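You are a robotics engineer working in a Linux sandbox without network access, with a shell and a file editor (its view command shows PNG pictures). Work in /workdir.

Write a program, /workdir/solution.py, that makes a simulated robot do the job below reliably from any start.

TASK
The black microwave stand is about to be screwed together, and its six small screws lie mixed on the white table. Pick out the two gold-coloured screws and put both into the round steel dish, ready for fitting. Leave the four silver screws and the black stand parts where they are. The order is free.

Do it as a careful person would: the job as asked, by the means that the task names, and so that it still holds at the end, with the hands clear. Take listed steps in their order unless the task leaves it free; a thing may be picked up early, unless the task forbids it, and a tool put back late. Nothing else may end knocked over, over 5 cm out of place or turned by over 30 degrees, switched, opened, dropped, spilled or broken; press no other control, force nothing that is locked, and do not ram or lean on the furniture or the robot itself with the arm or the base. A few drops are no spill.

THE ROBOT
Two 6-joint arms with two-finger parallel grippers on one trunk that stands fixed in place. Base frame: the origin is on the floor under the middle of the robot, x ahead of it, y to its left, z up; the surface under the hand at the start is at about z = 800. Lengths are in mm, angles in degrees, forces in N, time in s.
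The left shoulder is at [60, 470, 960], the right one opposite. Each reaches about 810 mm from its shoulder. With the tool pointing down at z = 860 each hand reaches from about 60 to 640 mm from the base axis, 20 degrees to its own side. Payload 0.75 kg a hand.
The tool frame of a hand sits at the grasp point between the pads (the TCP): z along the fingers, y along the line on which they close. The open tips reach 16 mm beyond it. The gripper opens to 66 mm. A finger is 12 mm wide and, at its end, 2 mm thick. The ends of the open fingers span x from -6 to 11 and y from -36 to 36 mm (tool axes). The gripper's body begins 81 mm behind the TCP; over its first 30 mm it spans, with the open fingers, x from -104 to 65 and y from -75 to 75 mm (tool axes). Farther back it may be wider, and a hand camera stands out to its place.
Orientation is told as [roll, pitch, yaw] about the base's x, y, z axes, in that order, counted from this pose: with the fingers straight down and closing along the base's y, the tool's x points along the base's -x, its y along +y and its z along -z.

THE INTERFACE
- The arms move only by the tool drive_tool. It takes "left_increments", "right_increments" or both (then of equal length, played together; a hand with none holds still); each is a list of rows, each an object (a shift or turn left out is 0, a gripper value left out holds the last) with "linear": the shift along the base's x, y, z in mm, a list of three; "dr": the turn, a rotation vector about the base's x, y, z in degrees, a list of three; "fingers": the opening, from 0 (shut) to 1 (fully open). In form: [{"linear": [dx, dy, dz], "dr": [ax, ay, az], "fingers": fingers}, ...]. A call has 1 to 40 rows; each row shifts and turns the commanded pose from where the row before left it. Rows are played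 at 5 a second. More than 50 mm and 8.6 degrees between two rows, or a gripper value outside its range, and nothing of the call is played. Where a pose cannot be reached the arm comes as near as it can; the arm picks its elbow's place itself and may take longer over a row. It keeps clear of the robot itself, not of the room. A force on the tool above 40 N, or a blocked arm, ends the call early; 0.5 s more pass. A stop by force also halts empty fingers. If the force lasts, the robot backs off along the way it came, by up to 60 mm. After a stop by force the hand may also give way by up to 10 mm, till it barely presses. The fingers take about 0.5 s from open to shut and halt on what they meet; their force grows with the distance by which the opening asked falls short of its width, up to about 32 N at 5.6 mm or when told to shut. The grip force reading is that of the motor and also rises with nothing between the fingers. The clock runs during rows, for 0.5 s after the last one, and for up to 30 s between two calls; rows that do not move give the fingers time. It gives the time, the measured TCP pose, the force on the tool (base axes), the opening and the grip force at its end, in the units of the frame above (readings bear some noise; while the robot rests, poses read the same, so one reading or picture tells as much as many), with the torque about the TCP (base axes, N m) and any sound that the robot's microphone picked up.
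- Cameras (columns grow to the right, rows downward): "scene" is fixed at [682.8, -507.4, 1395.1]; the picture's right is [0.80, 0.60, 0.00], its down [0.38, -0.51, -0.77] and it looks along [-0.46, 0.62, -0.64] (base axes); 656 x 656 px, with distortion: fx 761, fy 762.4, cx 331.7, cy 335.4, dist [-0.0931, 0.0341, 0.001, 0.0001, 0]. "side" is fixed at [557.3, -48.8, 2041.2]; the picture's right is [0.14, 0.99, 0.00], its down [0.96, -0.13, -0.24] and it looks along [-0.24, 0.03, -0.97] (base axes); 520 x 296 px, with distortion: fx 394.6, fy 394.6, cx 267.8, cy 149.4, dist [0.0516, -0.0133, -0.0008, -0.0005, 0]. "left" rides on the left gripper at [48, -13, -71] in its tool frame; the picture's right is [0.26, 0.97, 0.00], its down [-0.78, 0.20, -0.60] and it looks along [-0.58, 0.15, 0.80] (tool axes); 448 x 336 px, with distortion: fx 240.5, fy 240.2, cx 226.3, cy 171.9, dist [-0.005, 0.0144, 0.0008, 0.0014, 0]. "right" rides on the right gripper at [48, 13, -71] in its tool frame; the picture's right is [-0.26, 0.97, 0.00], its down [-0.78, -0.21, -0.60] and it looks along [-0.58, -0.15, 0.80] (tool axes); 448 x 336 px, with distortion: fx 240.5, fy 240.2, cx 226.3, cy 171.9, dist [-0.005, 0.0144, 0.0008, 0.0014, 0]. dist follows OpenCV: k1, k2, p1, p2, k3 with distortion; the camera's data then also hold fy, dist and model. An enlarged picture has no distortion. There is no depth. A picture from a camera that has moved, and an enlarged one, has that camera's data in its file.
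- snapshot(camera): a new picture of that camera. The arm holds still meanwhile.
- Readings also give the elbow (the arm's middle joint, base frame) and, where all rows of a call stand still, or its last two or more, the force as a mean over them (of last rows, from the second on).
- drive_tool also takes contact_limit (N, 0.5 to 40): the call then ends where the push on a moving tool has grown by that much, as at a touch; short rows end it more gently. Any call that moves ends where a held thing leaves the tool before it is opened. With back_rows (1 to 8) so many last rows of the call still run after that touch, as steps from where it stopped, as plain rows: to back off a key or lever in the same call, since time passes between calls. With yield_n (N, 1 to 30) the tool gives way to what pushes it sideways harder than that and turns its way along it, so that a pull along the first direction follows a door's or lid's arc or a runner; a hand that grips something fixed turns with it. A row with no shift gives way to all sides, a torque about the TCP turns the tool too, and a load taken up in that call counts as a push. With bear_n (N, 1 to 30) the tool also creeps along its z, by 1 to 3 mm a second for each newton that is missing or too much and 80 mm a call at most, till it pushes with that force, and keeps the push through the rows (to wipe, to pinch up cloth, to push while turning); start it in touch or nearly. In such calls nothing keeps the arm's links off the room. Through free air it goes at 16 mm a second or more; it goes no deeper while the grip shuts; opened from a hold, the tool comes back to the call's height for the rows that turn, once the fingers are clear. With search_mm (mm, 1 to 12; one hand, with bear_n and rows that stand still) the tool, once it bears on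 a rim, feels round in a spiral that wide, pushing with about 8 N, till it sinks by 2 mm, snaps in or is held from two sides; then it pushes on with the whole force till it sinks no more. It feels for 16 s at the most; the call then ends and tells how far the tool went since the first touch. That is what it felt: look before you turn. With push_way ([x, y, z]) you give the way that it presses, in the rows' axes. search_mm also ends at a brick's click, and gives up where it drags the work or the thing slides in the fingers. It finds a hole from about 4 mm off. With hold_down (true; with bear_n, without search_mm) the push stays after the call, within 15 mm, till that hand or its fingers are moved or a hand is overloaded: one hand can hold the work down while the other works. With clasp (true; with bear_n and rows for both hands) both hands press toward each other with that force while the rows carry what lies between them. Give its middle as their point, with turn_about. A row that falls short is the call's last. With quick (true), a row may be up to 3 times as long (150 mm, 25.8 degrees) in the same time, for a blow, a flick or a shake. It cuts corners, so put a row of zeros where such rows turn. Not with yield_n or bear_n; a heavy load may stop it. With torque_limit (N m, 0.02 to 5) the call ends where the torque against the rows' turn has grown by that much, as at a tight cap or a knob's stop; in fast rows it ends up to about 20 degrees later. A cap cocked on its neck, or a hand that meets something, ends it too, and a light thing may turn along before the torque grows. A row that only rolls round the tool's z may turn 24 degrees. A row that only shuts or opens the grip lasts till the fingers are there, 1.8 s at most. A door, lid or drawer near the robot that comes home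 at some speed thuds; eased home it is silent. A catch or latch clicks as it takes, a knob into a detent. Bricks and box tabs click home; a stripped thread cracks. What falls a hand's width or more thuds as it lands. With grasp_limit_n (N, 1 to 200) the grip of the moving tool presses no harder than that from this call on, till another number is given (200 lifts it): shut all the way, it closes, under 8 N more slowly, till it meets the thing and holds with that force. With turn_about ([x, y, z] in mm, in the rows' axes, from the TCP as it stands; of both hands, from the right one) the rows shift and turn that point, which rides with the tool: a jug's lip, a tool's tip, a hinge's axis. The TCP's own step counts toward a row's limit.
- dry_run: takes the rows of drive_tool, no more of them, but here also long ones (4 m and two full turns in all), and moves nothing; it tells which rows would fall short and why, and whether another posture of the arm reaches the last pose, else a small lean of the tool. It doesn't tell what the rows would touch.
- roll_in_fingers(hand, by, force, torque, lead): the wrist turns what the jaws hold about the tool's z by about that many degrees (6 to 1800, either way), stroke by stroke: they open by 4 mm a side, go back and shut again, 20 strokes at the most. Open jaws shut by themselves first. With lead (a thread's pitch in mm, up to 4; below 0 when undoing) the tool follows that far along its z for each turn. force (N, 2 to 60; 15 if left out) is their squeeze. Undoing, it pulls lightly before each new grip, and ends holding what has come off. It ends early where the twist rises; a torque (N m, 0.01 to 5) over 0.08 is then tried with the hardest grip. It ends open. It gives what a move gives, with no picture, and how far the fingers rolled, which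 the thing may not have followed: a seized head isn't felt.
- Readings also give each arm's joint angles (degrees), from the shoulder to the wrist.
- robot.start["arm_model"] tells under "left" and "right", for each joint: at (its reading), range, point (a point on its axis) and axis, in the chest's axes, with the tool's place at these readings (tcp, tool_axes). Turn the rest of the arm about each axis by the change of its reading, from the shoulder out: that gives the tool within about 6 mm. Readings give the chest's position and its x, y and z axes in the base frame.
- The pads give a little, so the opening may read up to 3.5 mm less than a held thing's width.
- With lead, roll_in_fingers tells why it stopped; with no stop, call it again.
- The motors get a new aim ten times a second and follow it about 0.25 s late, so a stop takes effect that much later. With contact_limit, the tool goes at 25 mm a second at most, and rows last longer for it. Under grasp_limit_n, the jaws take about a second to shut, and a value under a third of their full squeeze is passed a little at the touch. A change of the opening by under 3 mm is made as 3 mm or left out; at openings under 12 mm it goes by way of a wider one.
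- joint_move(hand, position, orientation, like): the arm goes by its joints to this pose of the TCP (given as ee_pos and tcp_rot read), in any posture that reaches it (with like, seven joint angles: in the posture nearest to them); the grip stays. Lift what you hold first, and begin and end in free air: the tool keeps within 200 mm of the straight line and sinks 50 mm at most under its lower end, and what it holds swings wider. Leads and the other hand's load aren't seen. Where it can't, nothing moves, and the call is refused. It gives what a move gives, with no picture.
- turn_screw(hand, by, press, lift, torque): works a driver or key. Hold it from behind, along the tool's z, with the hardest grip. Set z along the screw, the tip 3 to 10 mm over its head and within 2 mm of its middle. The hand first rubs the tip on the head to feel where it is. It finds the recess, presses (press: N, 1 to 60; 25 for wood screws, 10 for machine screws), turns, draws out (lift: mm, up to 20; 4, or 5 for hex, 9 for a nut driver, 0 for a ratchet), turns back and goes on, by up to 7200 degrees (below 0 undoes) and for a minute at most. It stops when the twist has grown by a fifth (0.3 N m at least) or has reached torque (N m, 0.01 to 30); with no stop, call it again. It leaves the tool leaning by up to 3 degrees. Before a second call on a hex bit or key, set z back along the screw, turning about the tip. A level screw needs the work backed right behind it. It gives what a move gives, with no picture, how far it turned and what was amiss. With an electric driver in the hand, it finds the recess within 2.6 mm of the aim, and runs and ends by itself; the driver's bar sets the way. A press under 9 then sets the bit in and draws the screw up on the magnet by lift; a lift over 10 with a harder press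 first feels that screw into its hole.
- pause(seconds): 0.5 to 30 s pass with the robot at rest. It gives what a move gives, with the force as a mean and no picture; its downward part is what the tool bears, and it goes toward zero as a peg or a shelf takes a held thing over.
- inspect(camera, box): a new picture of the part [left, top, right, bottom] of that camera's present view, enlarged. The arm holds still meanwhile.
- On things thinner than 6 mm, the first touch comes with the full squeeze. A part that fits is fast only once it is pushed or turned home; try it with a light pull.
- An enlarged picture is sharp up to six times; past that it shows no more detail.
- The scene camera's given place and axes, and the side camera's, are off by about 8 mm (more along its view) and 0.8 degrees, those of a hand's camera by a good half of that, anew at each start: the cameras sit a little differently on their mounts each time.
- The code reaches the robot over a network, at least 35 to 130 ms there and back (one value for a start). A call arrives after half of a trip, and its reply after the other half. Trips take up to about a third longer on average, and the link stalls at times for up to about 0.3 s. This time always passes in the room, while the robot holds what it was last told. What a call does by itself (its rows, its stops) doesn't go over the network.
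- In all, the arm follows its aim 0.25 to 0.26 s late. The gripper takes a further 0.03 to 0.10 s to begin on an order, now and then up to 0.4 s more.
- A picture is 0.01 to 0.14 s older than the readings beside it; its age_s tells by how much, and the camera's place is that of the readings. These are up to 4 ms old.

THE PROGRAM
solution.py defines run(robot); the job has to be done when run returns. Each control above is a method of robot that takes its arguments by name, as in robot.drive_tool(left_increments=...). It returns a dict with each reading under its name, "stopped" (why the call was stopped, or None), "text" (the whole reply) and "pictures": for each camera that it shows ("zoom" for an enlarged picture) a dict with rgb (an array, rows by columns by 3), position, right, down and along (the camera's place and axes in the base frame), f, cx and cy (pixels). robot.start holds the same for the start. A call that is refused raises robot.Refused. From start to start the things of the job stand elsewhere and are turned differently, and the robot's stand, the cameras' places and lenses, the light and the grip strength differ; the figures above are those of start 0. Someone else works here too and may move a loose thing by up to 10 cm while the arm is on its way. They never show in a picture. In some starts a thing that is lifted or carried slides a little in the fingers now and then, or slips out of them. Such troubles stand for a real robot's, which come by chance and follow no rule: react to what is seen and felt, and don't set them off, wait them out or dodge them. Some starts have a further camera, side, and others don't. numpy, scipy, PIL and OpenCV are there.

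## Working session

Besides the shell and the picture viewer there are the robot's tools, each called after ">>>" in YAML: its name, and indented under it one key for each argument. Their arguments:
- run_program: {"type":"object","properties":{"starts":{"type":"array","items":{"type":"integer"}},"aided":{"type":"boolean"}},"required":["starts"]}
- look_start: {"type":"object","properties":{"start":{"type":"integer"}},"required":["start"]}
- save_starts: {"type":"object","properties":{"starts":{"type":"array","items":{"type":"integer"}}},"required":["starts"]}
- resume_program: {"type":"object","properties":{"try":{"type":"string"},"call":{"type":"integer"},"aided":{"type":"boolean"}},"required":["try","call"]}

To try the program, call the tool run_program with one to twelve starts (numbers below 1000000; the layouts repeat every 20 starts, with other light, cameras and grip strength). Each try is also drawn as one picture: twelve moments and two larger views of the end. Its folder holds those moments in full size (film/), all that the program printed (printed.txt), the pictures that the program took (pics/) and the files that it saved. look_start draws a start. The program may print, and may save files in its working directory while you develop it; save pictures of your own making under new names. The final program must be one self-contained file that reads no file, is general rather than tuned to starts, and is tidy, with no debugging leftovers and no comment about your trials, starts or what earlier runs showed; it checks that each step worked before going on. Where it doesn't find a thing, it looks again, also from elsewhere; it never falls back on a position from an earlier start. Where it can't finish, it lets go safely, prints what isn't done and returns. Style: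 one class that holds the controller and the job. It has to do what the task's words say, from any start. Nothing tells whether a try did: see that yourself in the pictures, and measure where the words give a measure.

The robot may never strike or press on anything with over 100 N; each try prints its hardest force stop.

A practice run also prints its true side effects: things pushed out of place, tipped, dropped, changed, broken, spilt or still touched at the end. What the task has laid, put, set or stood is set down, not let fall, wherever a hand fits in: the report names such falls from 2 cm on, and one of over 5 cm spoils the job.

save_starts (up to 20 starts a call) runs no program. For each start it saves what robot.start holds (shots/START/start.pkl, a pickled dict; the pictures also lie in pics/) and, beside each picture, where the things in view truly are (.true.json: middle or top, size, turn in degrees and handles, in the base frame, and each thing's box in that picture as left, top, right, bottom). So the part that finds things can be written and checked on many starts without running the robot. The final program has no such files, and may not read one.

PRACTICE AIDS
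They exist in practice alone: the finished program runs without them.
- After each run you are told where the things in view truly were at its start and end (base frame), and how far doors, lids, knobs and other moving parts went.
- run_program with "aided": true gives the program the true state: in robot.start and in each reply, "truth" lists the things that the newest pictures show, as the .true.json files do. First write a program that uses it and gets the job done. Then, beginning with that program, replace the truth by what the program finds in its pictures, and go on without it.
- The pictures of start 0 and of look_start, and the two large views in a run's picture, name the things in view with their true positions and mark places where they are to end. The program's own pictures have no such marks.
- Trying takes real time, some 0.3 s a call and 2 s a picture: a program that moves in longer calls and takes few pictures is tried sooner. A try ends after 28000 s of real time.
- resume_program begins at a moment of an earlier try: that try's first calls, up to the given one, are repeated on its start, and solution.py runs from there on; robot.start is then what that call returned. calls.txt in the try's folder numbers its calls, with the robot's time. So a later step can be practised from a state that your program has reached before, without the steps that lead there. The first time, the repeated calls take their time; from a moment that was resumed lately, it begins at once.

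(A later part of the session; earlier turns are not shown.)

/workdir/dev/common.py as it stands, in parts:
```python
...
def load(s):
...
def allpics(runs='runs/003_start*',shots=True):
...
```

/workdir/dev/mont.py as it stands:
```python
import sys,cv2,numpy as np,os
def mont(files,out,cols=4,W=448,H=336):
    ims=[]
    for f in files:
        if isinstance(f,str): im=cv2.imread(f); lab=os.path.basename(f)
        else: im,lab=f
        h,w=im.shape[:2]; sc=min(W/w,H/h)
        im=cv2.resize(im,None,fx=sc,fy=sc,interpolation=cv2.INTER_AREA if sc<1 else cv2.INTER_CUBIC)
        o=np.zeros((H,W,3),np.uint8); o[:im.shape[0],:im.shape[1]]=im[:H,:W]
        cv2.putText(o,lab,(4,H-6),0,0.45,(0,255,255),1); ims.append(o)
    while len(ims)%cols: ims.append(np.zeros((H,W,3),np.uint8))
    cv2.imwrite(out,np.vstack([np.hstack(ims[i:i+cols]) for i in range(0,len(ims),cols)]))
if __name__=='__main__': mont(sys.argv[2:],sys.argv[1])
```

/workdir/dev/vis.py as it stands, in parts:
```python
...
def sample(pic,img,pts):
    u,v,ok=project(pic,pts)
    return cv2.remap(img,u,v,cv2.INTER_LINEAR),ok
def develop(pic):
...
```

View /workdir/dev/a.png

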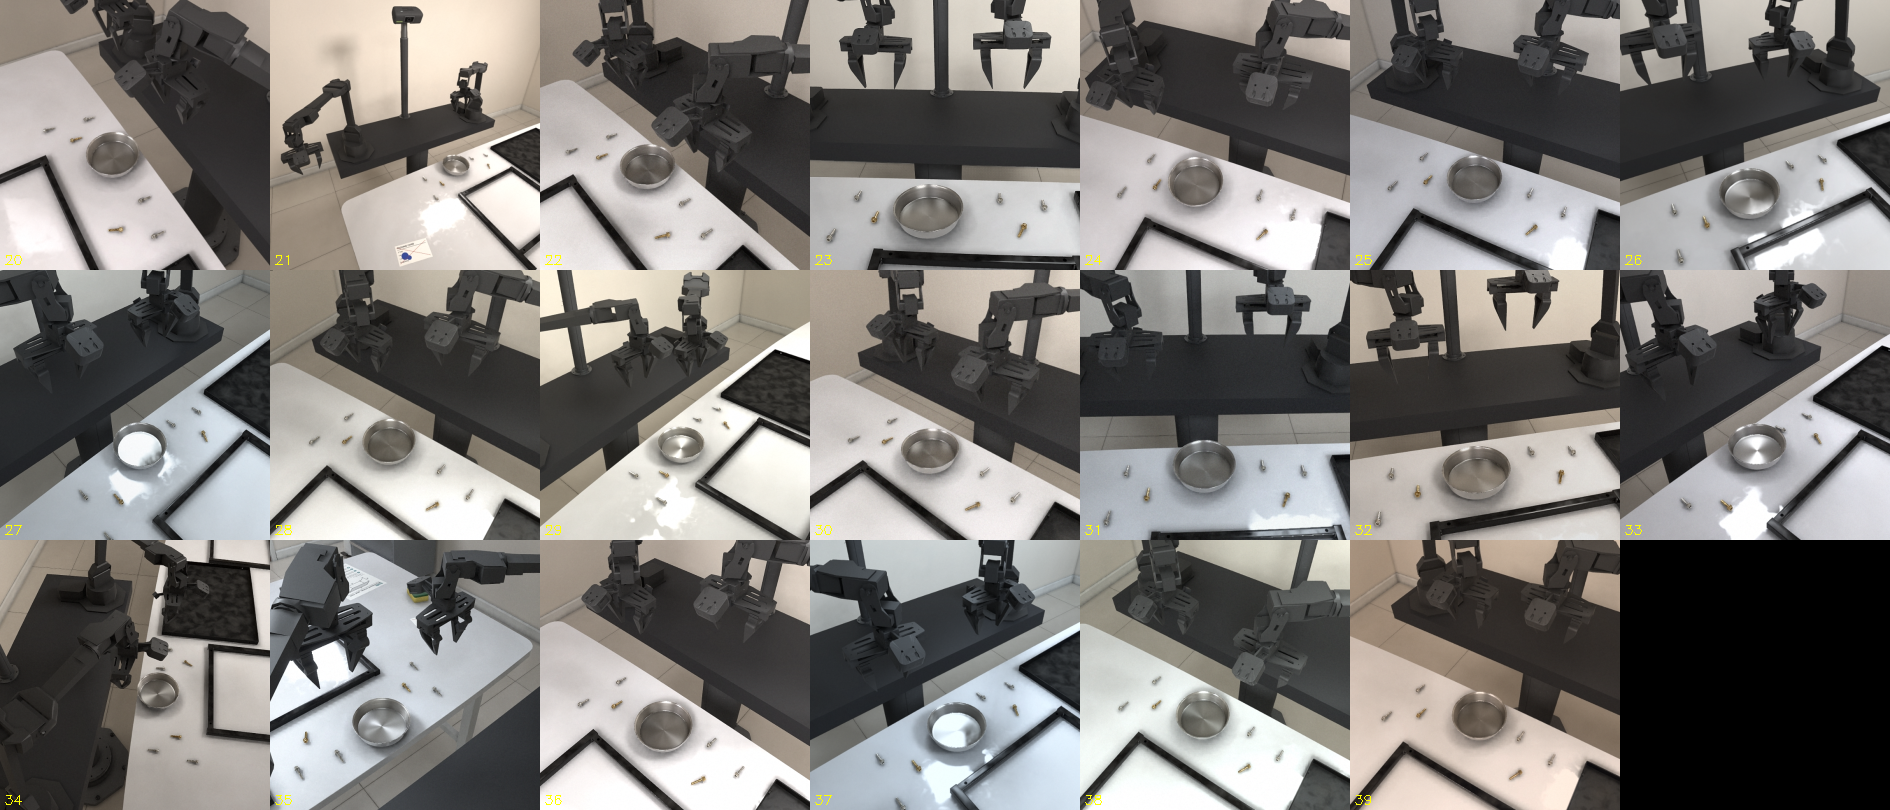

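```bash
cd /workdir; cat > dev/t4.py <<'E'
import sys; sys.path.insert(0,'/workdir/dev')
from common import *
from vis import *
from mont import mont
f=[]
for s,h,ax in ((23,'left',1),(23,'right',1),(8,'left',0),(0,'right',0)):
    d,th=load(s); p=d['pictures']['scene']
    a,z=np.meshgrid(np.arange(-120,120,.5),np.arange(180,-60,-.5))
    P=np.zeros(a.shape+(3,)); P[...,ax]=a; P[...,2]=z; P+=d[h+'_ee_pos']
    im=sample(p,p['rgb'],P)[0]; im=((im/255.)**0.55*255).astype(np.uint8)[:,:,::-1].copy(); im[::40]=(0,255,0); im[:,::40]=(0,255,0)
    f.append((im,f'{s} {h}'))
mont(f,'dev/a.png',4,480,480)
E
python3 dev/t4.py
cat >> dev/vis.py <<'E'
def ground(pic,uv,z):
    K=np.array([[pic['f'],0,pic['cx']],[0,pic.get('fy',pic['f']),pic['cy']],[0,0,1.]])
    n=cv2.undistortPoints(np.array(uv,float).reshape(-1,1,2),K,np.array(pic.get('dist',np.zeros(5)),float)).reshape(-1,2)
    d=np.c_[n,np.ones(len(n))]@np.array([pic['right'],pic['down'],pic['along']],float)
    return pic['position']+d*((z-pic['position'][2])/np.minimum(d[:,2:3],-1e-3))
def golds(pic,z=805):
    r,g,b=np.moveaxis(pic['n'],2,0)
    y=((r+g)/2-b)/((r+g)/2+b+0.25)
    n,lab,st,_=cv2.connectedComponentsWithStats((y>0.065).astype(np.uint8))
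    out=[]
    for i in range(1,n):
        if not 5<=st[i,4]<=8000: continue
        m=lab==i; peak=np.percentile(y[m],90)
        m&=y>0.45*peak
        v,u=np.nonzero(m); P=ground(pic,np.c_[u,v],z)[:,:2]
        c=P.mean(0)
        if not(200<c[0]<800 and abs(c[1])<600): continue
        ax=np.linalg.svd(P-c,full_matrices=False)[2]; Q=(P-c)@ax.T
        k=cv2.dilate(m.astype(np.uint8),np.ones((11,11),np.uint8))>cv2.dilate(m.astype(np.uint8),np.ones((5,5),np.uint8))
        out.append(dict(c=c,L=np.ptp(Q[:,0]),W=np.ptp(Q[:,1]),peak=peak,n=m.sum(),sur=np.median(pic['grey'][k]),sy=np.median(y[k]),lum=np.median(pic['grey'][m]),rg=np.median((r-g)[m]/(r-b+1e-6)[m])))
    return out
E
cat > dev/t5.py <<'E'
import sys,time; sys.path.insert(0,'/workdir/dev')
from common import *
from vis import *
from collections import defaultdict
np.set_printoptions(precision=2,suppress=True,linewidth=220)
res=defaultdict(list)
for s,tag,c,p,r,th in allpics():
    if tag not in('start','over930','over870','over840','touch','check'): continue
    develop(p)
    d0,th0=load(s%20); sc=sorted([t for t in th0 if t['name']=='screw'],key=lambda t:t['centre'][1])
    silver=np.array([sc[i]['centre'][:2] for i in (0,1,3,5)])
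    gold=np.array([t['centre'][:2] for t in (th0 if tag=='start' else th) if t['name']=='screw' and np.linalg.norm(silver-t['centre'][:2],axis=1).min()>3])
    for g in golds(p,819 if tag=='check' else 805):
        dg=np.linalg.norm(gold-g['c'],axis=1).min(); ds=np.linalg.norm(silver-g['c'],axis=1).min()
        k='gold' if dg<55 and g['L']>12 else 'silver' if ds<30 else 'other'
        if k!='gold':
            if 15<g['L']<60 and g['W']<25 and g['sur']>0.3: print(s,tag,c,k,round(dg),{a:np.round(b,2).tolist() for a,b in g.items() if a in 'c L W n'},np.array([g[x] for x in ('peak','sur','sy','lum','rg')]))
            continue
        res[k,tag,'hand' if c in('left','right') else c].append([g[x] for x in ('L','W','peak','sur','sy','lum','rg')])
for k,v in sorted(res.items()):
    v=np.array(v); print(k,len(v),'min',v.min(0),'med',np.median(v,0),'max',v.max(0))
E
python3 dev/t5.py | tail -40
```

```text
6 start scene other 249 {'c': [226.16, 187.94], 'L': 29.35, 'W': 1.71, 'n': 35} [0.07 0.56 0.05 0.45 0.41]
34 start side other 502 {'c': [777.27, -520.42], 'L': 53.88, 'W': 16.08, 'n': 73} [0.26 0.66 0.02 0.46 0.2 ]
('gold', 'check', 'hand') 18 min [25.46  5.33  0.2   0.41  0.01  0.28  0.34] med [38.36 11.62  0.23  0.56  0.02  0.37  0.38] max [41.03 13.04  0.29  0.7   0.02  0.47  0.39]
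('gold', 'over840', 'hand') 12 min [36.5  10.39  0.23  0.68 -0.    0.44  0.35] med [38.7  12.84  0.27  0.74 -0.    0.46  0.36] max [43.13 14.15  0.28  0.78  0.    0.51  0.37]
('gold', 'over870', 'hand') 12 min [35.98  9.28  0.22  0.71 -0.    0.44  0.35] med [37.62 11.8   0.26  0.77 -0.    0.47  0.37] max [40.97 13.44  0.29  0.8   0.    0.52  0.38]
('gold', 'over930', 'hand') 12 min [34.88  8.41  0.2   0.78 -0.    0.45  0.36] med [36.44 10.41  0.25  0.82 -0.    0.48  0.37] max [38.36 12.16  0.27  0.86  0.    0.54  0.38]
('gold', 'start', 'hand') 94 min [12.35  5.19  0.12  0.59 -0.    0.42  0.32] med [35.03 10.11  0.17  0.94 -0.    0.52  0.37] max [45.54 13.66  0.22  1.14  0.02  0.61  0.42]
('gold', 'start', 'scene') 80 min [28.87  8.53  0.12  0.81 -0.01  0.41  0.34] med [35.04 11.88  0.2   0.97 -0.    0.56  0.36] max [45.65 18.2   0.27  1.33  0.    0.68  0.39]
('gold', 'start', 'side') 46 min [12.33  3.54  0.07  0.88 -0.    0.47  0.27] med [27.83  7.19  0.11  1.01 -0.    0.62  0.38] max [33.57 10.4   0.17  1.26  0.    0.75  0.46]
('gold', 'touch', 'hand') 12 min [36.88 11.76  0.24  0.48 -0.    0.36  0.35] med [39.72 13.57  0.27  0.53  0.    0.41  0.36] max [47.99 15.47  0.3   0.61  0.    0.46  0.37]
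```

View /workdir/dev/a.png

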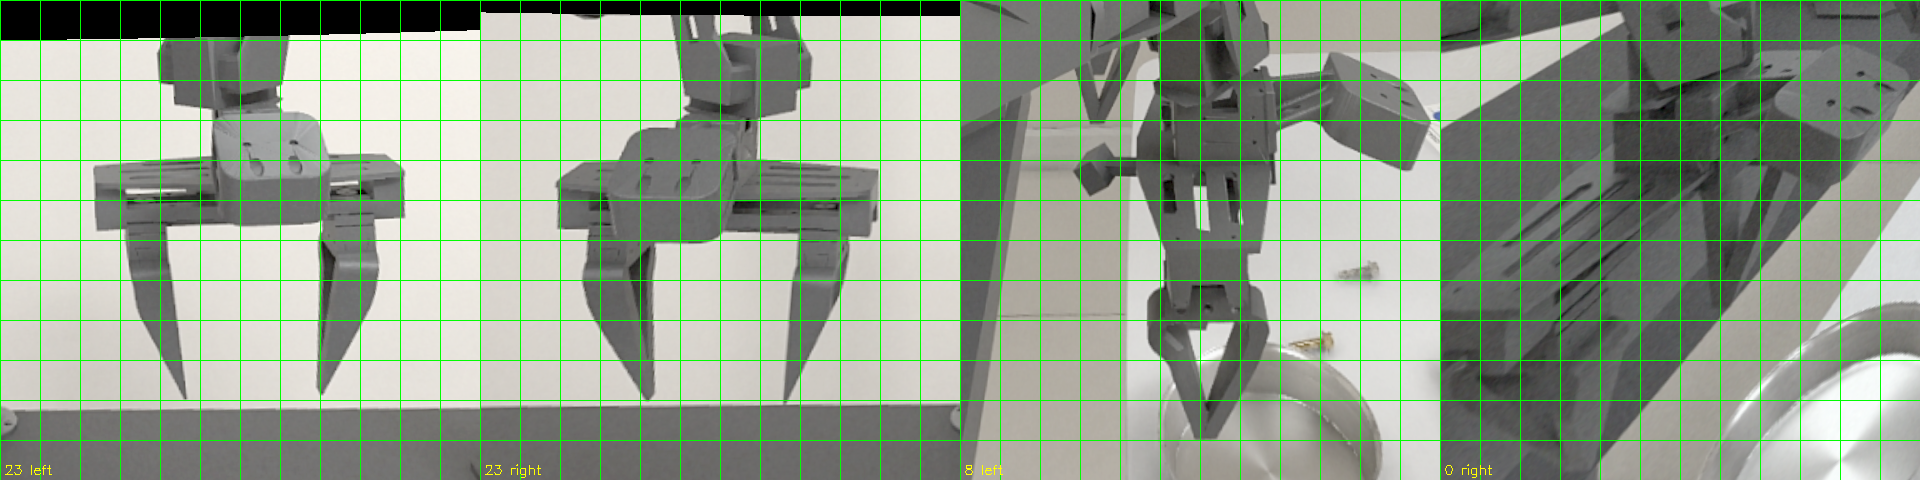

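```bash
cd /workdir; cat > dev/src.py <<'E'
"""Puts the two gold screws into the steel dish and leaves everything else alone.

Lengths are in mm and angles in degrees, in the base frame. A hand's "turn" is its
rotation from the fingers-down pose; "hand axes" are the base axes carried along by it.
"""
import itertools
from types import SimpleNamespace

import cv2
import numpy as np
from scipy.spatial.transform import Rotation

# The job.
GOLD_SCREWS = 2
TABLE_Z = 800.0
WORK_MIDDLE, WORK_HALF = (480.0, 0.0), (260.0, 480.0)
SCREW_AXIS_HEIGHT = 5.0
GRIP_OFFSET = 4.0               # from a screw's middle toward its point, clear of the washer
RIM_RADIUS, RIM_HEIGHT = 74.5, 42.0
FLOOR_RADIUS, FLOOR_HEIGHT = 63.5, 14.0

# The robot.
SIDE = {"left": 1.0, "right": -1.0}
FULL_OPENING = 66.0
TIPS = np.array([-2.0, 0.0, -16.0])         # middle of the fingertips from the TCP, hand axes
TIP_CORNER = np.array([-7.0, 0.0, -16.0])   # between the tip corners that the hand camera sees
WRIST_LENGTH = 216.0                        # from the fingertips back to the wrist
EASY_REACH, FULL_REACH = 570.0, 597.0       # from the shoulder to the wrist
UP = np.array([0.0, 0.0, 1.0])

# How the job is done.
ROUNDS = 10
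LOOK_HEIGHT = 115.0
APPROACH_HEIGHTS = (105.0, 58.0, 20.0)
CARRY_HEIGHT = RIM_HEIGHT + 20.0
EMPTY_GRIP, SHANK_GRIP = 2.0, 7.5           # a held shank reads between these openings
FAST, MODERATE, SLOW = 160.0, 80.0, 45.0    # mm/s


class ScrewSorter:
    """Finds the screws and the dish in pictures, steers the hands by sight and touch."""

    def __init__(self, robot):
        self.robot = robot
        self.readings = start = robot.start
        self.fixed_cameras = [name for name in start["pictures"] if name not in SIDE]
        self.shoulder = {hand: np.add(start["chest position"], start["arm_model"][hand]["point"][1])
                         for hand in SIDE}
        self.aim = {hand: (self.tips(hand), self.turn(hand)) for hand in SIDE}
        self.camera_shift = {hand: np.zeros(3) for hand in SIDE}
        self.table = dict.fromkeys(start["pictures"], TABLE_Z)
        self.dish = None
        self.contents = []
        self.misses = []

    # ------------------------------------------------------------------ the job

    def run(self):
        trouble = "no further gold screw could be found and brought there"
        try:
            self.sort()
        except (self.robot.Refused, RuntimeError) as error:
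            trouble = str(error)
        for hand in SIDE:
            try:
                if self.holding(hand):
                    self.put_on_table(hand, self.tips(hand)[:2])
                self.park(hand)
            except (self.robot.Refused, RuntimeError) as error:
                print(f"The {hand} hand could not be cleared: {error}")
        if len(self.contents) < GOLD_SCREWS:
            print(f"Not done: {len(self.contents)} of {GOLD_SCREWS} gold screws "
                  f"were seen in the dish; {trouble}.")

    def sort(self):
        views = [self.develop(name, picture) for name, picture in self.robot.start["pictures"].items()]
        for _ in range(ROUNDS):
            screw = self.survey(views) or self.search()
            if self.dish is None:
                raise RuntimeError("the dish was not found")
            hand = self.choose_hand(screw)
            self.park(self.other(hand))
            self.look_into_dish(hand)
            if screw and len(self.contents) < GOLD_SCREWS and self.pick(hand, screw):
                self.deliver(hand)
            if len(self.contents) >= GOLD_SCREWS:
                return
            self.park(hand)
            views = [self.look(name) for name in self.fixed_cameras + list(SIDE)]

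    def survey(self, views):
        """Updates the dish's place and returns the likeliest gold screw outside it."""
        rims = [self.find_dish(view) for view in views]
        seen = [rim for rim in rims if rim]
        if seen:
            self.dish = max(seen, key=lambda rim: rim.score).middle
        if self.dish is None:
            return None
        loose = [screw for view, rim in zip(views, rims) for screw in self.find_screws(view)
                 if not self.seen_in_dish(view, screw, rim.middle if rim else self.dish)
                 and any(self.grasp_posture(hand, screw) for hand in SIDE)]
        return max(loose, key=lambda screw: screw.strength - self.misses_at(screw), default=None)

    def search(self):
        """Sweeps the table with the hand cameras, from close by and from several sides."""
        for hand, side in SIDE.items():
            self.park(self.other(hand))
            for x, y in ((400, 270), (380, 100), (400, -30), (560, 60), (560, 270)):
                point = np.array([x, side * y, self.table[hand]])
                turn = self.lean_toward(hand, point, 0.0, 190.0)
                if turn is None:
                    continue
                self.travel(hand, self.above(point, turn, 190.0), turn, FULL_OPENING)
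                screw = self.survey([self.look(hand)])
                if screw:
                    return screw
        return None

    def choose_hand(self, screw):
        """Prefers a hand that reaches both the screw and the dish, then the easier grasp."""
        if screw is None:
            return "left" if self.dish[1] > 0 else "right"
        costs = {}
        for hand in SIDE:
            posture = self.grasp_posture(hand, screw)
            if posture:
                costs[hand] = posture.cost + (0.0 if self.dish_spot(hand) else 10.0)
        return min(costs, key=costs.get)

    def look_into_dish(self, hand):
        """Measures the dish's place and notes where gold screws lie in it."""
        for _ in range(3):
            point = np.append(self.dish, self.table[hand] + FLOOR_HEIGHT)
            turn = self.lean_toward(hand, point, 0.0, LOOK_HEIGHT)
            if turn is None:
                return
            self.travel(hand, self.above(point, turn, LOOK_HEIGHT), turn, FULL_OPENING)
            view = self.look(hand)
            rim = self.find_dish(view)
            if rim is None:
                self.survey([self.look(name) for name in self.fixed_cameras])
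                continue
            self.dish = rim.middle
            if np.linalg.norm(rim.middle - point[:2]) < 30.0:
                self.contents = [blob.middle - rim.middle
                                 for blob in self.find_gold(view, FLOOR_HEIGHT)
                                 if np.linalg.norm(blob.middle - rim.middle) < FLOOR_RADIUS + 3.0
                                 and blob.strength > 0.14 and blob.length > 22.0
                                 for _ in range(1 if blob.area < 450.0 else 2)]
                return

    def pick(self, hand, screw):
        """Takes the screw by its shank and lifts it; tells whether it is in the hand."""
        tries = self.misses_at(screw)
        self.misses.append(screw.middle)
        opening = 18.0 if tries % 2 else 24.0
        if not self.straddle(hand, screw, opening):
            return False
        tips, turn = self.aim[hand]
        # A rolled hand stands on one fingertip and has to sink while the fingers close.
        sink = abs(turn.apply([0.0, opening / 2, 0.0])[2])
        self.move(hand, tips + (2.0 - sink / 2) * UP, opening=13.0, rest=1)
        self.move(hand, tips + (2.0 - sink) * UP, opening=0.0, rest=3)
        if self.holding(hand) and (self.opening(hand) < SHANK_GRIP or tries >= 2):
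            self.rise(hand)
            if self.holding(hand) and self.gold_in_fingers(hand):
                self.misses.pop()
                return True
            if self.holding(hand):
                self.set_down(hand, np.append(tips[:2], self.table[hand]), turn)
        self.release(hand)
        return False

    def straddle(self, hand, screw, opening):
        """Comes down in stages, aiming anew at each, until the tips stand beside the shank."""
        stage, lag = 0, np.zeros(3)
        for _ in range(14):
            posture = self.grasp_posture(hand, screw)
            if posture is None:
                return False
            point = np.append(self.grip_point(screw), self.table[hand])
            down = stage == len(APPROACH_HEIGHTS)
            if down:
                if not self.feel_table(hand, point - lag, opening):
                    return False
            else:
                goal = self.above(point, posture.turn, APPROACH_HEIGHTS[stage])
                if stage == 0:
                    self.travel(hand, goal, posture.turn, opening)
                else:
                    self.move(hand, goal - lag, posture.turn, SLOW, rest=2)
                    lag = np.clip(self.tips(hand) - self.aim[hand][0], -5.0, 5.0) * [1, 1, 0]
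            view = self.look(hand)
            self.calibrate_camera(hand, view)
            rim = self.find_dish(view) if stage == 0 else None
            if rim:
                self.dish = rim.middle
            seen = [found for found in self.find_screws(view)
                    if not self.seen_in_dish(view, found, self.dish)]
            if not seen:
                if stage == 0:
                    return False
                stage = 0
                continue
            screw = min(seen, key=lambda found: np.linalg.norm(found.middle - point[:2]))
            skew = abs(screw.axis @ self.turn(hand).apply([0.0, 1.0, 0.0])[:2])
            if down:
                error = self.tips(hand)[:2] - self.grip_point(screw)
                along = error @ screw.axis
                across = np.linalg.norm(error - along * screw.axis)
                if -7.0 < along < 5.0 and across < opening / 2 - 3.0 and skew < 0.35:
                    return True
                self.rise(hand)
                stage = 1
                continue
            shift = np.linalg.norm(self.grip_point(screw) - point[:2])
            if shift > 25.0:
                stage = 0
            elif shift < (20.0, 12.0, 6.0)[stage] and skew < 0.2:
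                stage += 1
        return False

    def feel_table(self, hand, point, opening):
        """Stands the open tips on the table and notes its height; false if they meet a thing."""
        turn = self.aim[hand][1]
        self.move(hand, self.above(point, turn, 4.0), speed=SLOW)
        touched = self.feel_down(hand, point[2] - 15.0)
        slope = np.abs(self.turn(hand).as_matrix()[2])
        height = self.tips(hand)[2] - 5.0 * slope[0] - opening / 2 * slope[1]
        if not touched or height > TABLE_Z + 9.0:
            return False
        self.table[hand] = height
        return True

    def deliver(self, hand):
        """Carries the held screw over the dish, sets it down there and looks at the result."""
        for _ in range(6):
            spot = self.dish_spot(hand)
            if spot is None:
                # Out of this hand's reach: leave the screw where the other one can take it.
                self.put_on_table(hand, (400.0, 0.0))
                return
            if not self.carry(hand, spot.point[:2], spot.turn):
                return
            expected = self.dish
            rim = self.find_dish(self.look(hand))
            if rim is None:
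                self.move(hand, self.above(spot.point, spot.turn, LOOK_HEIGHT), rest=2)
                rim = self.find_dish(self.look(hand))
            if rim is None:
                self.survey([self.look(name) for name in self.fixed_cameras + [self.other(hand)]])
                continue
            self.dish = rim.middle
            spot = self.dish_spot(hand)
            if spot is None or np.linalg.norm(self.dish - expected) > 15.0:
                continue
            if self.set_down(hand, spot.point, spot.turn) or not self.holding(hand):
                self.release(hand)
                self.look_into_dish(hand)
                return
        self.put_on_table(hand, self.tips(hand)[:2])

    def put_on_table(self, hand, near):
        """Lays the held screw on the clear patch of table that is nearest to a point."""
        self.rise(hand)
        views = [self.look(name) for name in self.fixed_cameras + list(SIDE)]
        clear = np.vstack([self.find_clear_table(view) for view in views])
        for place in clear[np.argsort(np.linalg.norm(clear - near, axis=1))]:
            point = np.append(place, self.table[hand])
            turn = self.lean_toward(hand, point, 0.0)
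            if turn is not None:
                if self.carry(hand, place, turn):
                    self.set_down(hand, point, turn)
                break
        else:
            self.feel_down(hand, self.table[hand] - 5.0)
        self.release(hand)

    def set_down(self, hand, point, turn):
        """Lowers the held screw until it rests; tells whether it rests at the point's height."""
        self.move(hand, point + 12.0 * UP, turn, SLOW)
        touched = self.feel_down(hand, point[2] - 8.0)
        return touched and self.tips(hand)[2] < point[2] + 15.0

    def release(self, hand):
        """Takes the weight off the tips, opens them a little and draws them away."""
        self.move(hand, self.aim[hand][0] + 6.0 * UP)
        self.move(hand, self.aim[hand][0], opening=20.0, rest=2)
        self.rise(hand)

    def misses_at(self, screw):
        return int(sum(np.linalg.norm(miss - screw.middle) < 40.0 for miss in self.misses))

    # ----------------------------------------------------------------- planning

    @staticmethod
    def other(hand):
        return "left" if hand == "right" else "right"

    @staticmethod
    def grip_point(screw):
        return screw.middle - GRIP_OFFSET * screw.axis

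    @staticmethod
    def above(point, turn, height):
        """The place so much higher than the point from which the fingers point at it."""
        back = turn.apply(UP)
        return point + back * height / back[..., 2:]

    def stretch(self, hand, tips, turn):
        return np.linalg.norm(tips + turn.apply(WRIST_LENGTH * UP) - self.shoulder[hand], axis=-1)

    def lean_toward(self, hand, point, yaw, height=0.0):
        """The most upright turn that reaches that height above the point, or None."""
        axis = np.cross(point - self.shoulder[hand], UP)
        axis /= np.linalg.norm(axis)
        for lean in range(0, 37, 2):
            turn = (Rotation.from_rotvec(lean * axis, degrees=True)
                    * Rotation.from_euler("z", yaw, degrees=True))
            limit = np.interp(lean, (10, 36), (EASY_REACH, FULL_REACH))
            if self.stretch(hand, self.above(point, turn, height), turn) < limit:
                return turn
        return None

    def grasp_posture(self, hand, screw):
        """The turn across the screw that best trades lean, reach and room beside the dish."""
        yaw = (np.degrees(np.arctan2(screw.axis[1], screw.axis[0])) + 90.0 + 35.0 * SIDE[hand]) % 180.0
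        yaw -= 90.0 + 35.0 * SIDE[hand]
        angles = np.array(list(itertools.product([yaw], range(-36, 37, 3), range(-24, 25, 3))))
        turns = Rotation.from_euler("ZYX", angles, degrees=True)
        point = np.append(self.grip_point(screw), self.table[hand])
        stretch = np.maximum(self.stretch(hand, point, turns),
                             self.stretch(hand, self.above(point, turns, APPROACH_HEIGHTS[0]), turns))
        # The outer faces of the wedge-shaped fingers, against the flared wall of the dish.
        faces = np.array([(x * (6.0 + 0.43 * z), y * (14.0 + 0.45 * z), z)
                          for x in (-1, 0, 1) for y in (-1, 1) for z in range(0, 61, 4)])
        faces = np.einsum("nij,kj->nki", turns.as_matrix(), faces)
        wall = np.interp(faces[..., 2], (0.0, RIM_HEIGHT, RIM_HEIGHT + 20.0), (FLOOR_RADIUS, RIM_RADIUS, 30.0))
        room = (np.linalg.norm(faces[..., :2] + point[:2] - self.dish, axis=-1) - wall).min(axis=1)
        cost = ((angles[:, 1] / 25.0) ** 2 + (angles[:, 2] / 12.0) ** 2
                + (np.maximum(stretch - EASY_REACH, 0.0) / 20.0) ** 2
                + (np.maximum(6.0 - room, 0.0) / 6.0) ** 2)
        cost[stretch > FULL_REACH] = np.inf
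        best = int(np.argmin(cost))
        return SimpleNamespace(turn=turns[best], cost=cost[best]) if np.isfinite(cost[best]) else None

    def dish_spot(self, hand):
        """A place on the dish's floor within reach and apart from what lies there, or None."""
        def merit(offset):
            gap = min([np.linalg.norm(offset - taken) for taken in self.contents] + [42.0])
            return gap - 0.2 * np.linalg.norm(self.dish + offset - self.shoulder[hand][:2])

        angles = np.radians(np.arange(0, 360, 15))
        for offset in sorted(24.0 * np.c_[np.cos(angles), np.sin(angles)], key=merit, reverse=True):
            point = np.append(self.dish + offset, self.table[hand] + FLOOR_HEIGHT)
            turn = self.lean_toward(hand, point, 0.0)
            if turn is not None:
                return SimpleNamespace(point=point, turn=turn)
        return None

    # ------------------------------------------------------------------- moving

    def turn(self, hand):
        return Rotation.from_euler("xyz", self.readings[f"{hand}_tcp_rot"], degrees=True)

    def tips(self, hand):
        return self.readings[f"{hand}_ee_pos"] + self.turn(hand).apply(TIPS)

    def opening(self, hand):
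        return self.readings[f"{hand}_grip_width"]

    def holding(self, hand):
        return EMPTY_GRIP < self.opening(hand) < 15.0 and self.readings[f"{hand}_gripper_force"] > 5.0

    def move(self, hand, tips, turn=None, speed=MODERATE, opening=None, rest=0):
        """Commands the fingertips along a straight line; tells whether the move ran to its end."""
        old_tips, old_turn = self.aim[hand]
        turn = old_turn if turn is None else turn
        shift = tips - turn.apply(TIPS) - old_tips + old_turn.apply(TIPS)
        spin = (turn * old_turn.inv()).as_rotvec(degrees=True)
        count = int(np.clip(max(np.linalg.norm(shift) * 5.0 / speed, np.linalg.norm(spin) / 7.0), 0, 35)) + 1
        rows = [{"linear": (shift / count).tolist(), "dr": (spin / count).tolist()} for _ in range(count)]
        if opening is not None:
            rows[0]["fingers"] = opening / FULL_OPENING
        self.readings = self.robot.drive_tool(**{f"{hand}_increments": rows + [{}] * rest})
        if not self.readings["stopped"]:
            self.aim[hand] = (tips, turn)
            return True
        # After a stop the command lies on the line, as far along as the hand got.
        way = tips - old_tips
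        part = np.clip((self.tips(hand) - old_tips) @ way / max(way @ way, 1e-6), -20.0, 1.0)
        self.aim[hand] = (old_tips + part * way,
                          Rotation.from_rotvec(max(part, 0.0) * spin, degrees=True) * old_turn)
        return False

    def feel_down(self, hand, lowest):
        """Lowers the hand in small steps until it stops following; false if it meets nothing."""
        for _ in range(60):
            before = self.tips(hand)[2]
            if before < lowest:
                break
            if not self.move(hand, self.aim[hand][0] - 3.0 * UP):
                return True
            height = self.tips(hand)[2]
            if before - height < 1.0 and height - self.aim[hand][0][2] > 8.0:
                return True
        return False

    def rise(self, hand):
        """Draws the hand back along its fingers until the tips are higher than the dish."""
        for _ in range(4):
            missing = self.table[hand] + CARRY_HEIGHT - self.tips(hand)[2]
            if missing < 8.0:
                return
            tips, turn = self.aim[hand]
            slack = max(self.tips(hand)[2] + 14.0 - tips[2], 0.0)
            self.move(hand, self.above(tips, turn, missing + slack), rest=1)
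        raise RuntimeError(f"the {hand} hand does not come up")

    def travel(self, hand, tips, turn, opening):
        """Brings the empty hand to a place in free air."""
        for _ in range(3):
            self.rise(hand)
            if self.move(hand, tips, turn, FAST, opening, rest=3):
                return
        raise RuntimeError(f"the {hand} arm is blocked")

    def carry(self, hand, place, turn):
        """Takes the held screw across at a steady height; tells whether it is still held."""
        while self.holding(hand):
            self.rise(hand)
            goal = np.append(place, self.table[hand] + CARRY_HEIGHT + 4.0)
            self.move(hand, goal, turn, rest=2)
            break
        return self.holding(hand)

    def park(self, hand):
        place = np.array([350.0, 270.0 * SIDE[hand], TABLE_Z + 215.0])
        if np.linalg.norm(self.aim[hand][0] - place) > 5.0:
            self.travel(hand, place, Rotation.identity(), FULL_OPENING)

    # ------------------------------------------------------------------- seeing

    def look(self, camera):
        return self.develop(camera, self.robot.snapshot(camera=camera)["pictures"][camera])

    def develop(self, camera, picture):
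        """Makes a view: the camera's geometry, and its colours relative to the white table."""
        view = SimpleNamespace(
            camera=camera, table=self.table[camera], position=np.array(picture["position"], float),
            axes=np.array([picture["right"], picture["down"], picture["along"]], float),
            lens=np.array([[picture["f"], 0.0, picture["cx"]],
                           [0.0, picture.get("fy", picture["f"]), picture["cy"]], [0.0, 0.0, 1.0]]),
            distortion=np.array(picture.get("dist", np.zeros(5)), float))
        if camera in SIDE:
            view.position += self.turn(camera).apply(self.camera_shift[camera])
        rgb = cv2.GaussianBlur(np.asarray(picture["rgb"], np.float32), (0, 0), 0.7) + 0.5
        colours, inside = self.sample(view, rgb, self.grid(WORK_MIDDLE, (180.0, 450.0), 5.0, view.table))
        colours = colours[inside] if inside.sum() > 50 else rgb[::4, ::4].reshape(-1, 3)
        bright = colours[colours.mean(axis=1) > 0.6 * np.percentile(colours.mean(axis=1), 90)]
        unclipped = bright[bright.max(axis=1) < 250.0]
        white = unclipped if len(unclipped) > 30 else bright
        rgb /= np.median(white / white.mean(axis=1, keepdims=True), axis=0) * np.median(bright.mean(axis=1))
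        warm = rgb[..., :2].mean(axis=2)
        view.rgb, view.grey = rgb, rgb.mean(axis=2)
        view.yellow = (warm - rgb[..., 2]) / (warm + rgb[..., 2] + 0.25)
        return view

    @staticmethod
    def grid(middle, half, step, z):
        x, y = np.meshgrid(np.arange(-half[0], half[0], step) + middle[0],
                           np.arange(-half[1], half[1], step) + middle[1], indexing="ij")
        return np.stack([x, y, np.full_like(x, z)], axis=-1)

    @staticmethod
    def sample(view, image, points):
        """The image's values at a grid of points in space, and which of them are in the picture."""
        local = (points - view.position) @ view.axes.T
        depth = np.maximum(local[..., 2], 1e-3)
        x, y = local[..., 0] / depth, local[..., 1] / depth
        r2 = np.minimum(x * x + y * y, 2.5)
        k1, k2, p1, p2, k3 = view.distortion
        bulge = 1 + r2 * (k1 + r2 * (k2 + r2 * k3))
        u = view.lens[0, 0] * (x * bulge + 2 * p1 * x * y + p2 * (r2 + 2 * x * x)) + view.lens[0, 2]
        v = view.lens[1, 1] * (y * bulge + p1 * (r2 + 2 * y * y) + 2 * p2 * x * y) + view.lens[1, 2]
        inside = (r2 < 2.5) & (u >= 0) & (u <= image.shape[1] - 1) & (v >= 0) & (v <= image.shape[0] - 1)
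        u, v = (np.where(inside, value, -9.0).astype(np.float32) for value in (u, v))
        return cv2.remap(image, u, v, cv2.INTER_LINEAR), inside

    @staticmethod
    def ground(view, pixels, z):
        """Where the rays through these pixels meet the level plane at z."""
        flat = cv2.undistortPoints(np.array(pixels, float).reshape(-1, 1, 2), view.lens, view.distortion)
        rays = np.c_[flat.reshape(-1, 2), np.ones(len(flat))] @ view.axes
        return (view.position + rays * (z - view.position[2]) / np.minimum(rays[:, 2:], -1e-3))[:, :2]

    def find_gold(self, view, height):
        """Measures the brass-coloured blobs as if they lay that high above the table."""
        z = view.table + height + SCREW_AXIS_HEIGHT
        count, labels, stats, centroids = cv2.connectedComponentsWithStats((view.yellow > 0.065).astype(np.uint8))
        blobs = []
        for label in range(1, count):
            if not 5 <= stats[label, cv2.CC_STAT_AREA] <= 8000:
                continue
            place = self.ground(view, centroids[label], z)[0]
            if np.any(np.abs(place - WORK_MIDDLE) > WORK_HALF):
                continue
            mask = labels == label
            strength = np.percentile(view.yellow[mask], 90)
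            red, green, blue = view.rgb[mask].mean(axis=0)
            if strength < 0.09 or green < 0.18 or not 0.25 < (red - green) / (red - blue) < 0.5:
                continue
            points = self.grid(place, (45.0, 45.0), 0.5, z)
            points = points[self.sample(view, view.yellow * mask, points)[0] > 0.45 * strength][:, :2]
            if len(points) < 100:
                continue
            mean = points.mean(axis=0)
            axes = np.linalg.svd(points - mean, full_matrices=False)[2]
            along, across = axes @ (points - mean).T
            centre = (along.min() + along.max()) / 2
            headward = 1.0 if across[along > centre].std() > across[along <= centre].std() else -1.0
            blobs.append(SimpleNamespace(
                middle=mean + centre * axes[0], axis=headward * axes[0], length=np.ptp(along),
                width=np.ptp(across), area=0.25 * len(points), strength=strength))
        return blobs

    def find_screws(self, view):
        """The gold screws on the table; each one's axis points toward its head."""
        return [blob for blob in self.find_gold(view, 0.0)
                if 22.0 < blob.length < 56.0 and 4.0 < blob.width < 24.0]

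    @staticmethod
    def seen_in_dish(view, screw, dish):
        """Whether the line of sight to the screw passes through the dish's mouth."""
        part = (RIM_HEIGHT - SCREW_AXIS_HEIGHT) / (view.position[2] - view.table - SCREW_AXIS_HEIGHT)
        crossing = screw.middle + part * (view.position[:2] - screw.middle)
        return np.linalg.norm(crossing - dish) < RIM_RADIUS - 4.0 and np.linalg.norm(screw.middle - dish) < RIM_RADIUS

    def find_dish(self, view):
        """The place where the circles of the dish's rim and floor both fit, or None."""
        rim, points = self.match_circle(view, RIM_RADIUS, RIM_HEIGHT)
        floor, _ = self.match_circle(view, FLOOR_RADIUS, FLOOR_HEIGHT)
        score = (2 * rim + cv2.dilate(floor, np.ones((5, 5), np.uint8))) / 3
        best = np.unravel_index(np.argmax(score), score.shape)
        rival = score[np.linalg.norm(points - points[best], axis=-1) > 15.0].max()
        if score[best] < max(0.25, rival + 0.05):
            return None
        return SimpleNamespace(middle=points[best][:2], score=score[best])

    def match_circle(self, view, radius, height, step=1.5):
        """For each place, the share of a level circle around it that runs along edges."""
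        points = self.grid(WORK_MIDDLE, WORK_HALF, step, view.table + height)
        grey, inside = self.sample(view, view.grey, points)
        grey = cv2.GaussianBlur(np.log(grey + 0.1), (0, 0), 0.6)
        inside = cv2.erode(inside.astype(np.uint8), np.ones((7, 7), np.uint8))
        gx, gy = (cv2.Scharr(grey, cv2.CV_32F, *order) * inside / 32 for order in ((0, 1), (1, 0)))
        cos2, sin2, energy = (cv2.GaussianBlur(term, (0, 0), 1.0)
                              for term in (gx * gx - gy * gy, 2 * gx * gy, gx * gx + gy * gy))
        size = np.hypot(cos2, sin2) + 1e-9
        clarity, cos2, sin2 = size / (energy + 0.02 ** 2), cos2 / size, sin2 / size
        radii = radius / step * np.linspace(0.96, 1.04, 5)
        pad, (rows, columns) = int(radii[-1]) + 2, grey.shape
        votes = np.zeros((len(radii), rows + 2 * pad, columns + 2 * pad), np.float32)
        angles = np.radians(np.arange(0, 180, 6, dtype=np.float32))
        for angle in angles:
            edges = clarity * np.exp(12 * (cos2 * np.cos(2 * angle) + sin2 * np.sin(2 * angle) - 1))
            for (layer, reach), sign in itertools.product(zip(votes, radii), (1, -1)):
                i, j = (pad + round(sign * reach * part) for part in (np.cos(angle), np.sin(angle)))
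                layer[i:i + rows, j:j + columns] += edges
        return votes.max(axis=0)[pad:-pad, pad:-pad] / (2 * len(angles)), points

    def find_clear_table(self, view):
        """Places with only plain, bright table around them, well away from the dish."""
        points = self.grid(WORK_MIDDLE, WORK_HALF, 2.0, view.table)
        grey, _ = self.sample(view, view.grey, points)
        yellow, _ = self.sample(view, view.yellow, points)
        dents = cv2.morphologyEx(grey, cv2.MORPH_BLACKHAT, np.ones((11, 11), np.uint8))
        plain = (grey > 0.7) & (dents < 0.15) & (yellow < 0.025)
        plain &= np.linalg.norm(points[..., :2] - self.dish, axis=-1) > RIM_RADIUS + 10.0
        clear = cv2.distanceTransform(plain.astype(np.uint8), cv2.DIST_L2, 3) * 2.0 > 45.0
        return points[::4, ::4][clear[::4, ::4]][:, :2]

    def tip_plane(self, hand, view, image):
        """The image in the plane of the fingertips, with each point's place in hand axes."""
        local = self.grid((0.0, 0.0), (26.0, 36.0), 0.25, TIPS[2])
        points = local @ self.turn(hand).as_matrix().T + self.readings[f"{hand}_ee_pos"]
        return self.sample(view, image, points)[0], local

    def calibrate_camera(self, hand, view):
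        """Corrects the hand camera's place so that it sees the fingertips where they are."""
        grey, local = self.tip_plane(hand, view, view.grey)
        yellow, _ = self.tip_plane(hand, view, view.yellow)
        finger, table = np.percentile(grey, (15, 75))
        dark = ((grey < 0.55 * finger + 0.45 * table) & (yellow < 0.065)).astype(np.uint8)
        _, labels = cv2.connectedComponents(cv2.morphologyEx(dark, cv2.MORPH_OPEN, np.ones((3, 3), np.uint8)))
        corners = []
        for side in (-1.0, 1.0):
            root = labels[(local[..., 0] > 15.0) & (side * local[..., 1] > 24.0) & (labels > 0)]
            if len(root) == 0:
                return
            outline = local[labels == np.bincount(root).argmax()]
            corners.append(outline[np.argmin(outline[:, 0] + 0.7 * side * outline[:, 1])])
        gap = corners[1] - corners[0]
        correction = TIP_CORNER - np.mean(corners, axis=0)
        if (abs(gap[0]) < 2.0 and abs(gap[1] - self.opening(hand) - 1.0) < 4.0
                and np.linalg.norm(self.camera_shift[hand] + correction) < 14.0):
            self.camera_shift[hand] += correction
            view.position += self.turn(hand).apply(correction)

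    def gold_in_fingers(self, hand):
        view = self.look(hand)
        yellow, local = self.tip_plane(hand, view, view.yellow)
        return np.mean(yellow[np.abs(local[..., 1]) < 8.0] > 0.12) > 0.04


def run(robot):
    ScrewSorter(robot).run()
E
cat > dev/wrap.py <<'E'

# ---------------- development recorder (not part of the final program)
import pickle as _pickle, traceback as _tb
def _fmt(v):
    if isinstance(v, Rotation): return 'R' + str(v.as_euler('xyz', degrees=True).round(0).tolist())
    if isinstance(v, SimpleNamespace):
        if hasattr(v, 'grey'): return 'view:' + v.camera
        return '{' + ' '.join(f'{k}={_fmt(x)}' for k, x in vars(v).items()) + '}'
    if isinstance(v, np.ndarray): return str(np.round(v.astype(float), 2 if np.abs(v).max() <= 1 else 1).tolist()) if 0 < v.size < 7 else f'arr{v.shape}'
    if isinstance(v, (list, tuple)): return '[' + ', '.join(map(_fmt, v)) + ']'
    if isinstance(v, (float, np.floating)): return f'{v:.2f}'
    return str(v)
class _Rec:
    def __init__(s, robot):
        s.r = robot; s.start = robot.start; s.Refused = robot.Refused; s.f = open('trace.txt', 'w'); s.log = []; s.last = robot.start; s.stack = []
        s.fmax = 0; s.stops = []
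    def w(s, t): s.f.write('  ' * len(s.stack) + t + '\n'); s.f.flush()
    def drive_tool(s, **k):
        r = s.last = s.r.drive_tool(**k); h = 'left' if 'left_increments' in k else 'right'
        if r['stopped']: s.stops.append((r['time_s'], r['stopped'][:110]))
        return r
    def snapshot(s, camera):
        r = s.r.snapshot(camera=camera)
        s.log.append(('/'.join(s.stack), camera, r['pictures'][camera], {k: v for k, v in s.last.items() if k != 'pictures'}, r.get('truth', [])))
        s.w(f'PIC {len(s.log) - 1} {camera} ' + ' '.join(f"{t['name'][-4:]}{[int(x) for x in t['centre']]}" for t in r.get('truth', []) if t['name'] in ('screw', 'steel parts dish')))
        return r
    def __getattr__(s, n): return getattr(s.r, n)
def _trace(rec, cls):
    for n in 'survey search look_into_dish pick straddle feel_table deliver put_on_table set_down release carry park move find_dish find_gold calibrate_camera gold_in_fingers pull_clear resync'.split():
        if not hasattr(cls, n): continue
        def mk(n, fn):
            def g(self, *a, **k):
                leaf = n in ('move', 'find_dish', 'find_gold', 'calibrate_camera')
                if not leaf: rec.w(f'> {n} {_fmt(a)}'); rec.stack.append(n)
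                try: out = fn(self, *a, **k)
                finally:
                    if not leaf: rec.stack.pop()
                if n == 'move':
                    h = a[0]; r = self.readings
                    rec.w(f"mv {h[0]} t={r['time_s']} aim{_fmt(self.aim[h])} lag{_fmt(self.tips(h) - self.aim[h][0])} z={self.tips(h)[2]:.1f} F{r[h + '_contact_force']} w={r[h + '_grip_width']} g={r[h + '_gripper_force']} {r['stopped'] or ''}")
                elif n == 'calibrate_camera': rec.w(f'cal {_fmt(self.camera_shift[a[0]])}')
                elif leaf: rec.w(f'{n} {a[0].camera} {_fmt(out)}')
                elif n == 'look_into_dish': rec.w(f'< {n} {_fmt(self.contents)}')
                elif out is not None: rec.w(f'< {n} {_fmt(out)}')
                return out
            return g
        setattr(cls, n, mk(n, getattr(cls, n)))
def _setup(job, rec): pass
def run(robot):
    rec = _Rec(robot)
    class Job(ScrewSorter): pass
    _trace(rec, Job)
    try:
        job = Job(rec); job = _setup(job, rec) or job; job.run()
        print('in dish', len(job.contents), 'misses', len(job.misses), 'pics', len(rec.log), 'stops', rec.stops)
    except Exception: rec.w(_tb.format_exc()); print(_tb.format_exc()[-700:])
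    _pickle.dump(rec.log, open('log.pkl', 'wb'))
E
cat dev/src.py dev/wrap.py > solution.py; python3 -c "import solution"
```

```text
(no output)
```

>>> run_program:
  starts: [5,21]
  aided: true

```text
start 5: the program ran to its end; ended at 90 s after 81 calls; force stops 0; side effects: none; picture: runs/005_start5/film.png
truly, at the start (base frame, mm): screw middle [440.0, -149.0, 805.0], turned 90.0 degrees; steel parts dish middle [398.0, -21.0, 821.0], turned -157.0 degrees; screw middle [465.0, 169.0, 805.0], turned -116.0 degrees; screw middle [360.0, 131.0, 805.0], turned 90.0 degrees; screw middle [380.0, 231.0, 805.0], turned 90.0 degrees; screw middle [370.0, -209.0, 805.0], turned 90.0 degrees; screw middle [500.0, -229.0, 805.0], turned 90.0 degrees
truly, at the end (base frame, mm): screw middle [390.0, -41.0, 819.0], turned 94.0 degrees; steel parts dish middle [398.0, -18.0, 821.0], turned -158.0 degrees; screw middle [391.0, 11.0, 819.0], turned -90.0 degrees; screw middle [380.0, 231.0, 805.0], turned 90.0 degrees; screw middle [370.0, -209.0, 805.0], turned 90.0 degrees; screw middle [360.0, 131.0, 805.0], turned 90.0 degrees; screw middle [500.0, -229.0, 805.0], turned 90.0 degrees; steel tray middle [544.0, 565.0, 811.0], turned 90.0 degrees; spoilt card middle [670.0, -450.0, 801.0], its own corners [[694.0, -520.0, 800.0], [721.0, -396.0, 800.0], [646.0, -380.0, 800.0], [620.0, -504.0, 801.0]], 100% lying open
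in dish 2 misses 0 pics 23 stops []

start 21: the program ran to its end; ended at 97 s after 83 calls; force stops 0; side effects: none; picture: runs/005_start21/film.png
truly, at the start (base frame, mm): screw middle [490.0, -150.0, 805.0], turned 90.0 degrees; steel parts dish middle [432.0, -15.0, 821.0], turned -92.0 degrees; screw middle [515.0, 169.0, 805.0], turned -116.0 degrees; screw middle [410.0, 130.0, 805.0], turned 90.0 degrees; screw middle [430.0, 230.0, 805.0], turned 90.0 degrees
truly, at the end (base frame, mm): screw middle [422.0, -38.0, 819.0], turned 97.0 degrees; steel parts dish middle [431.0, -13.0, 821.0], turned -93.0 degrees; screw middle [413.0, 9.0, 819.0], turned -90.0 degrees; screw middle [430.0, 230.0, 805.0], turned 90.0 degrees; screw middle [420.0, -210.0, 805.0], turned 90.0 degrees; screw middle [410.0, 130.0, 805.0], turned 90.0 degrees; screw middle [550.0, -230.0, 805.0], turned 90.0 degrees; steel tray middle [594.0, 565.0, 811.0], turned 90.0 degrees
in dish 2 misses 0 pics 22 stops []
```

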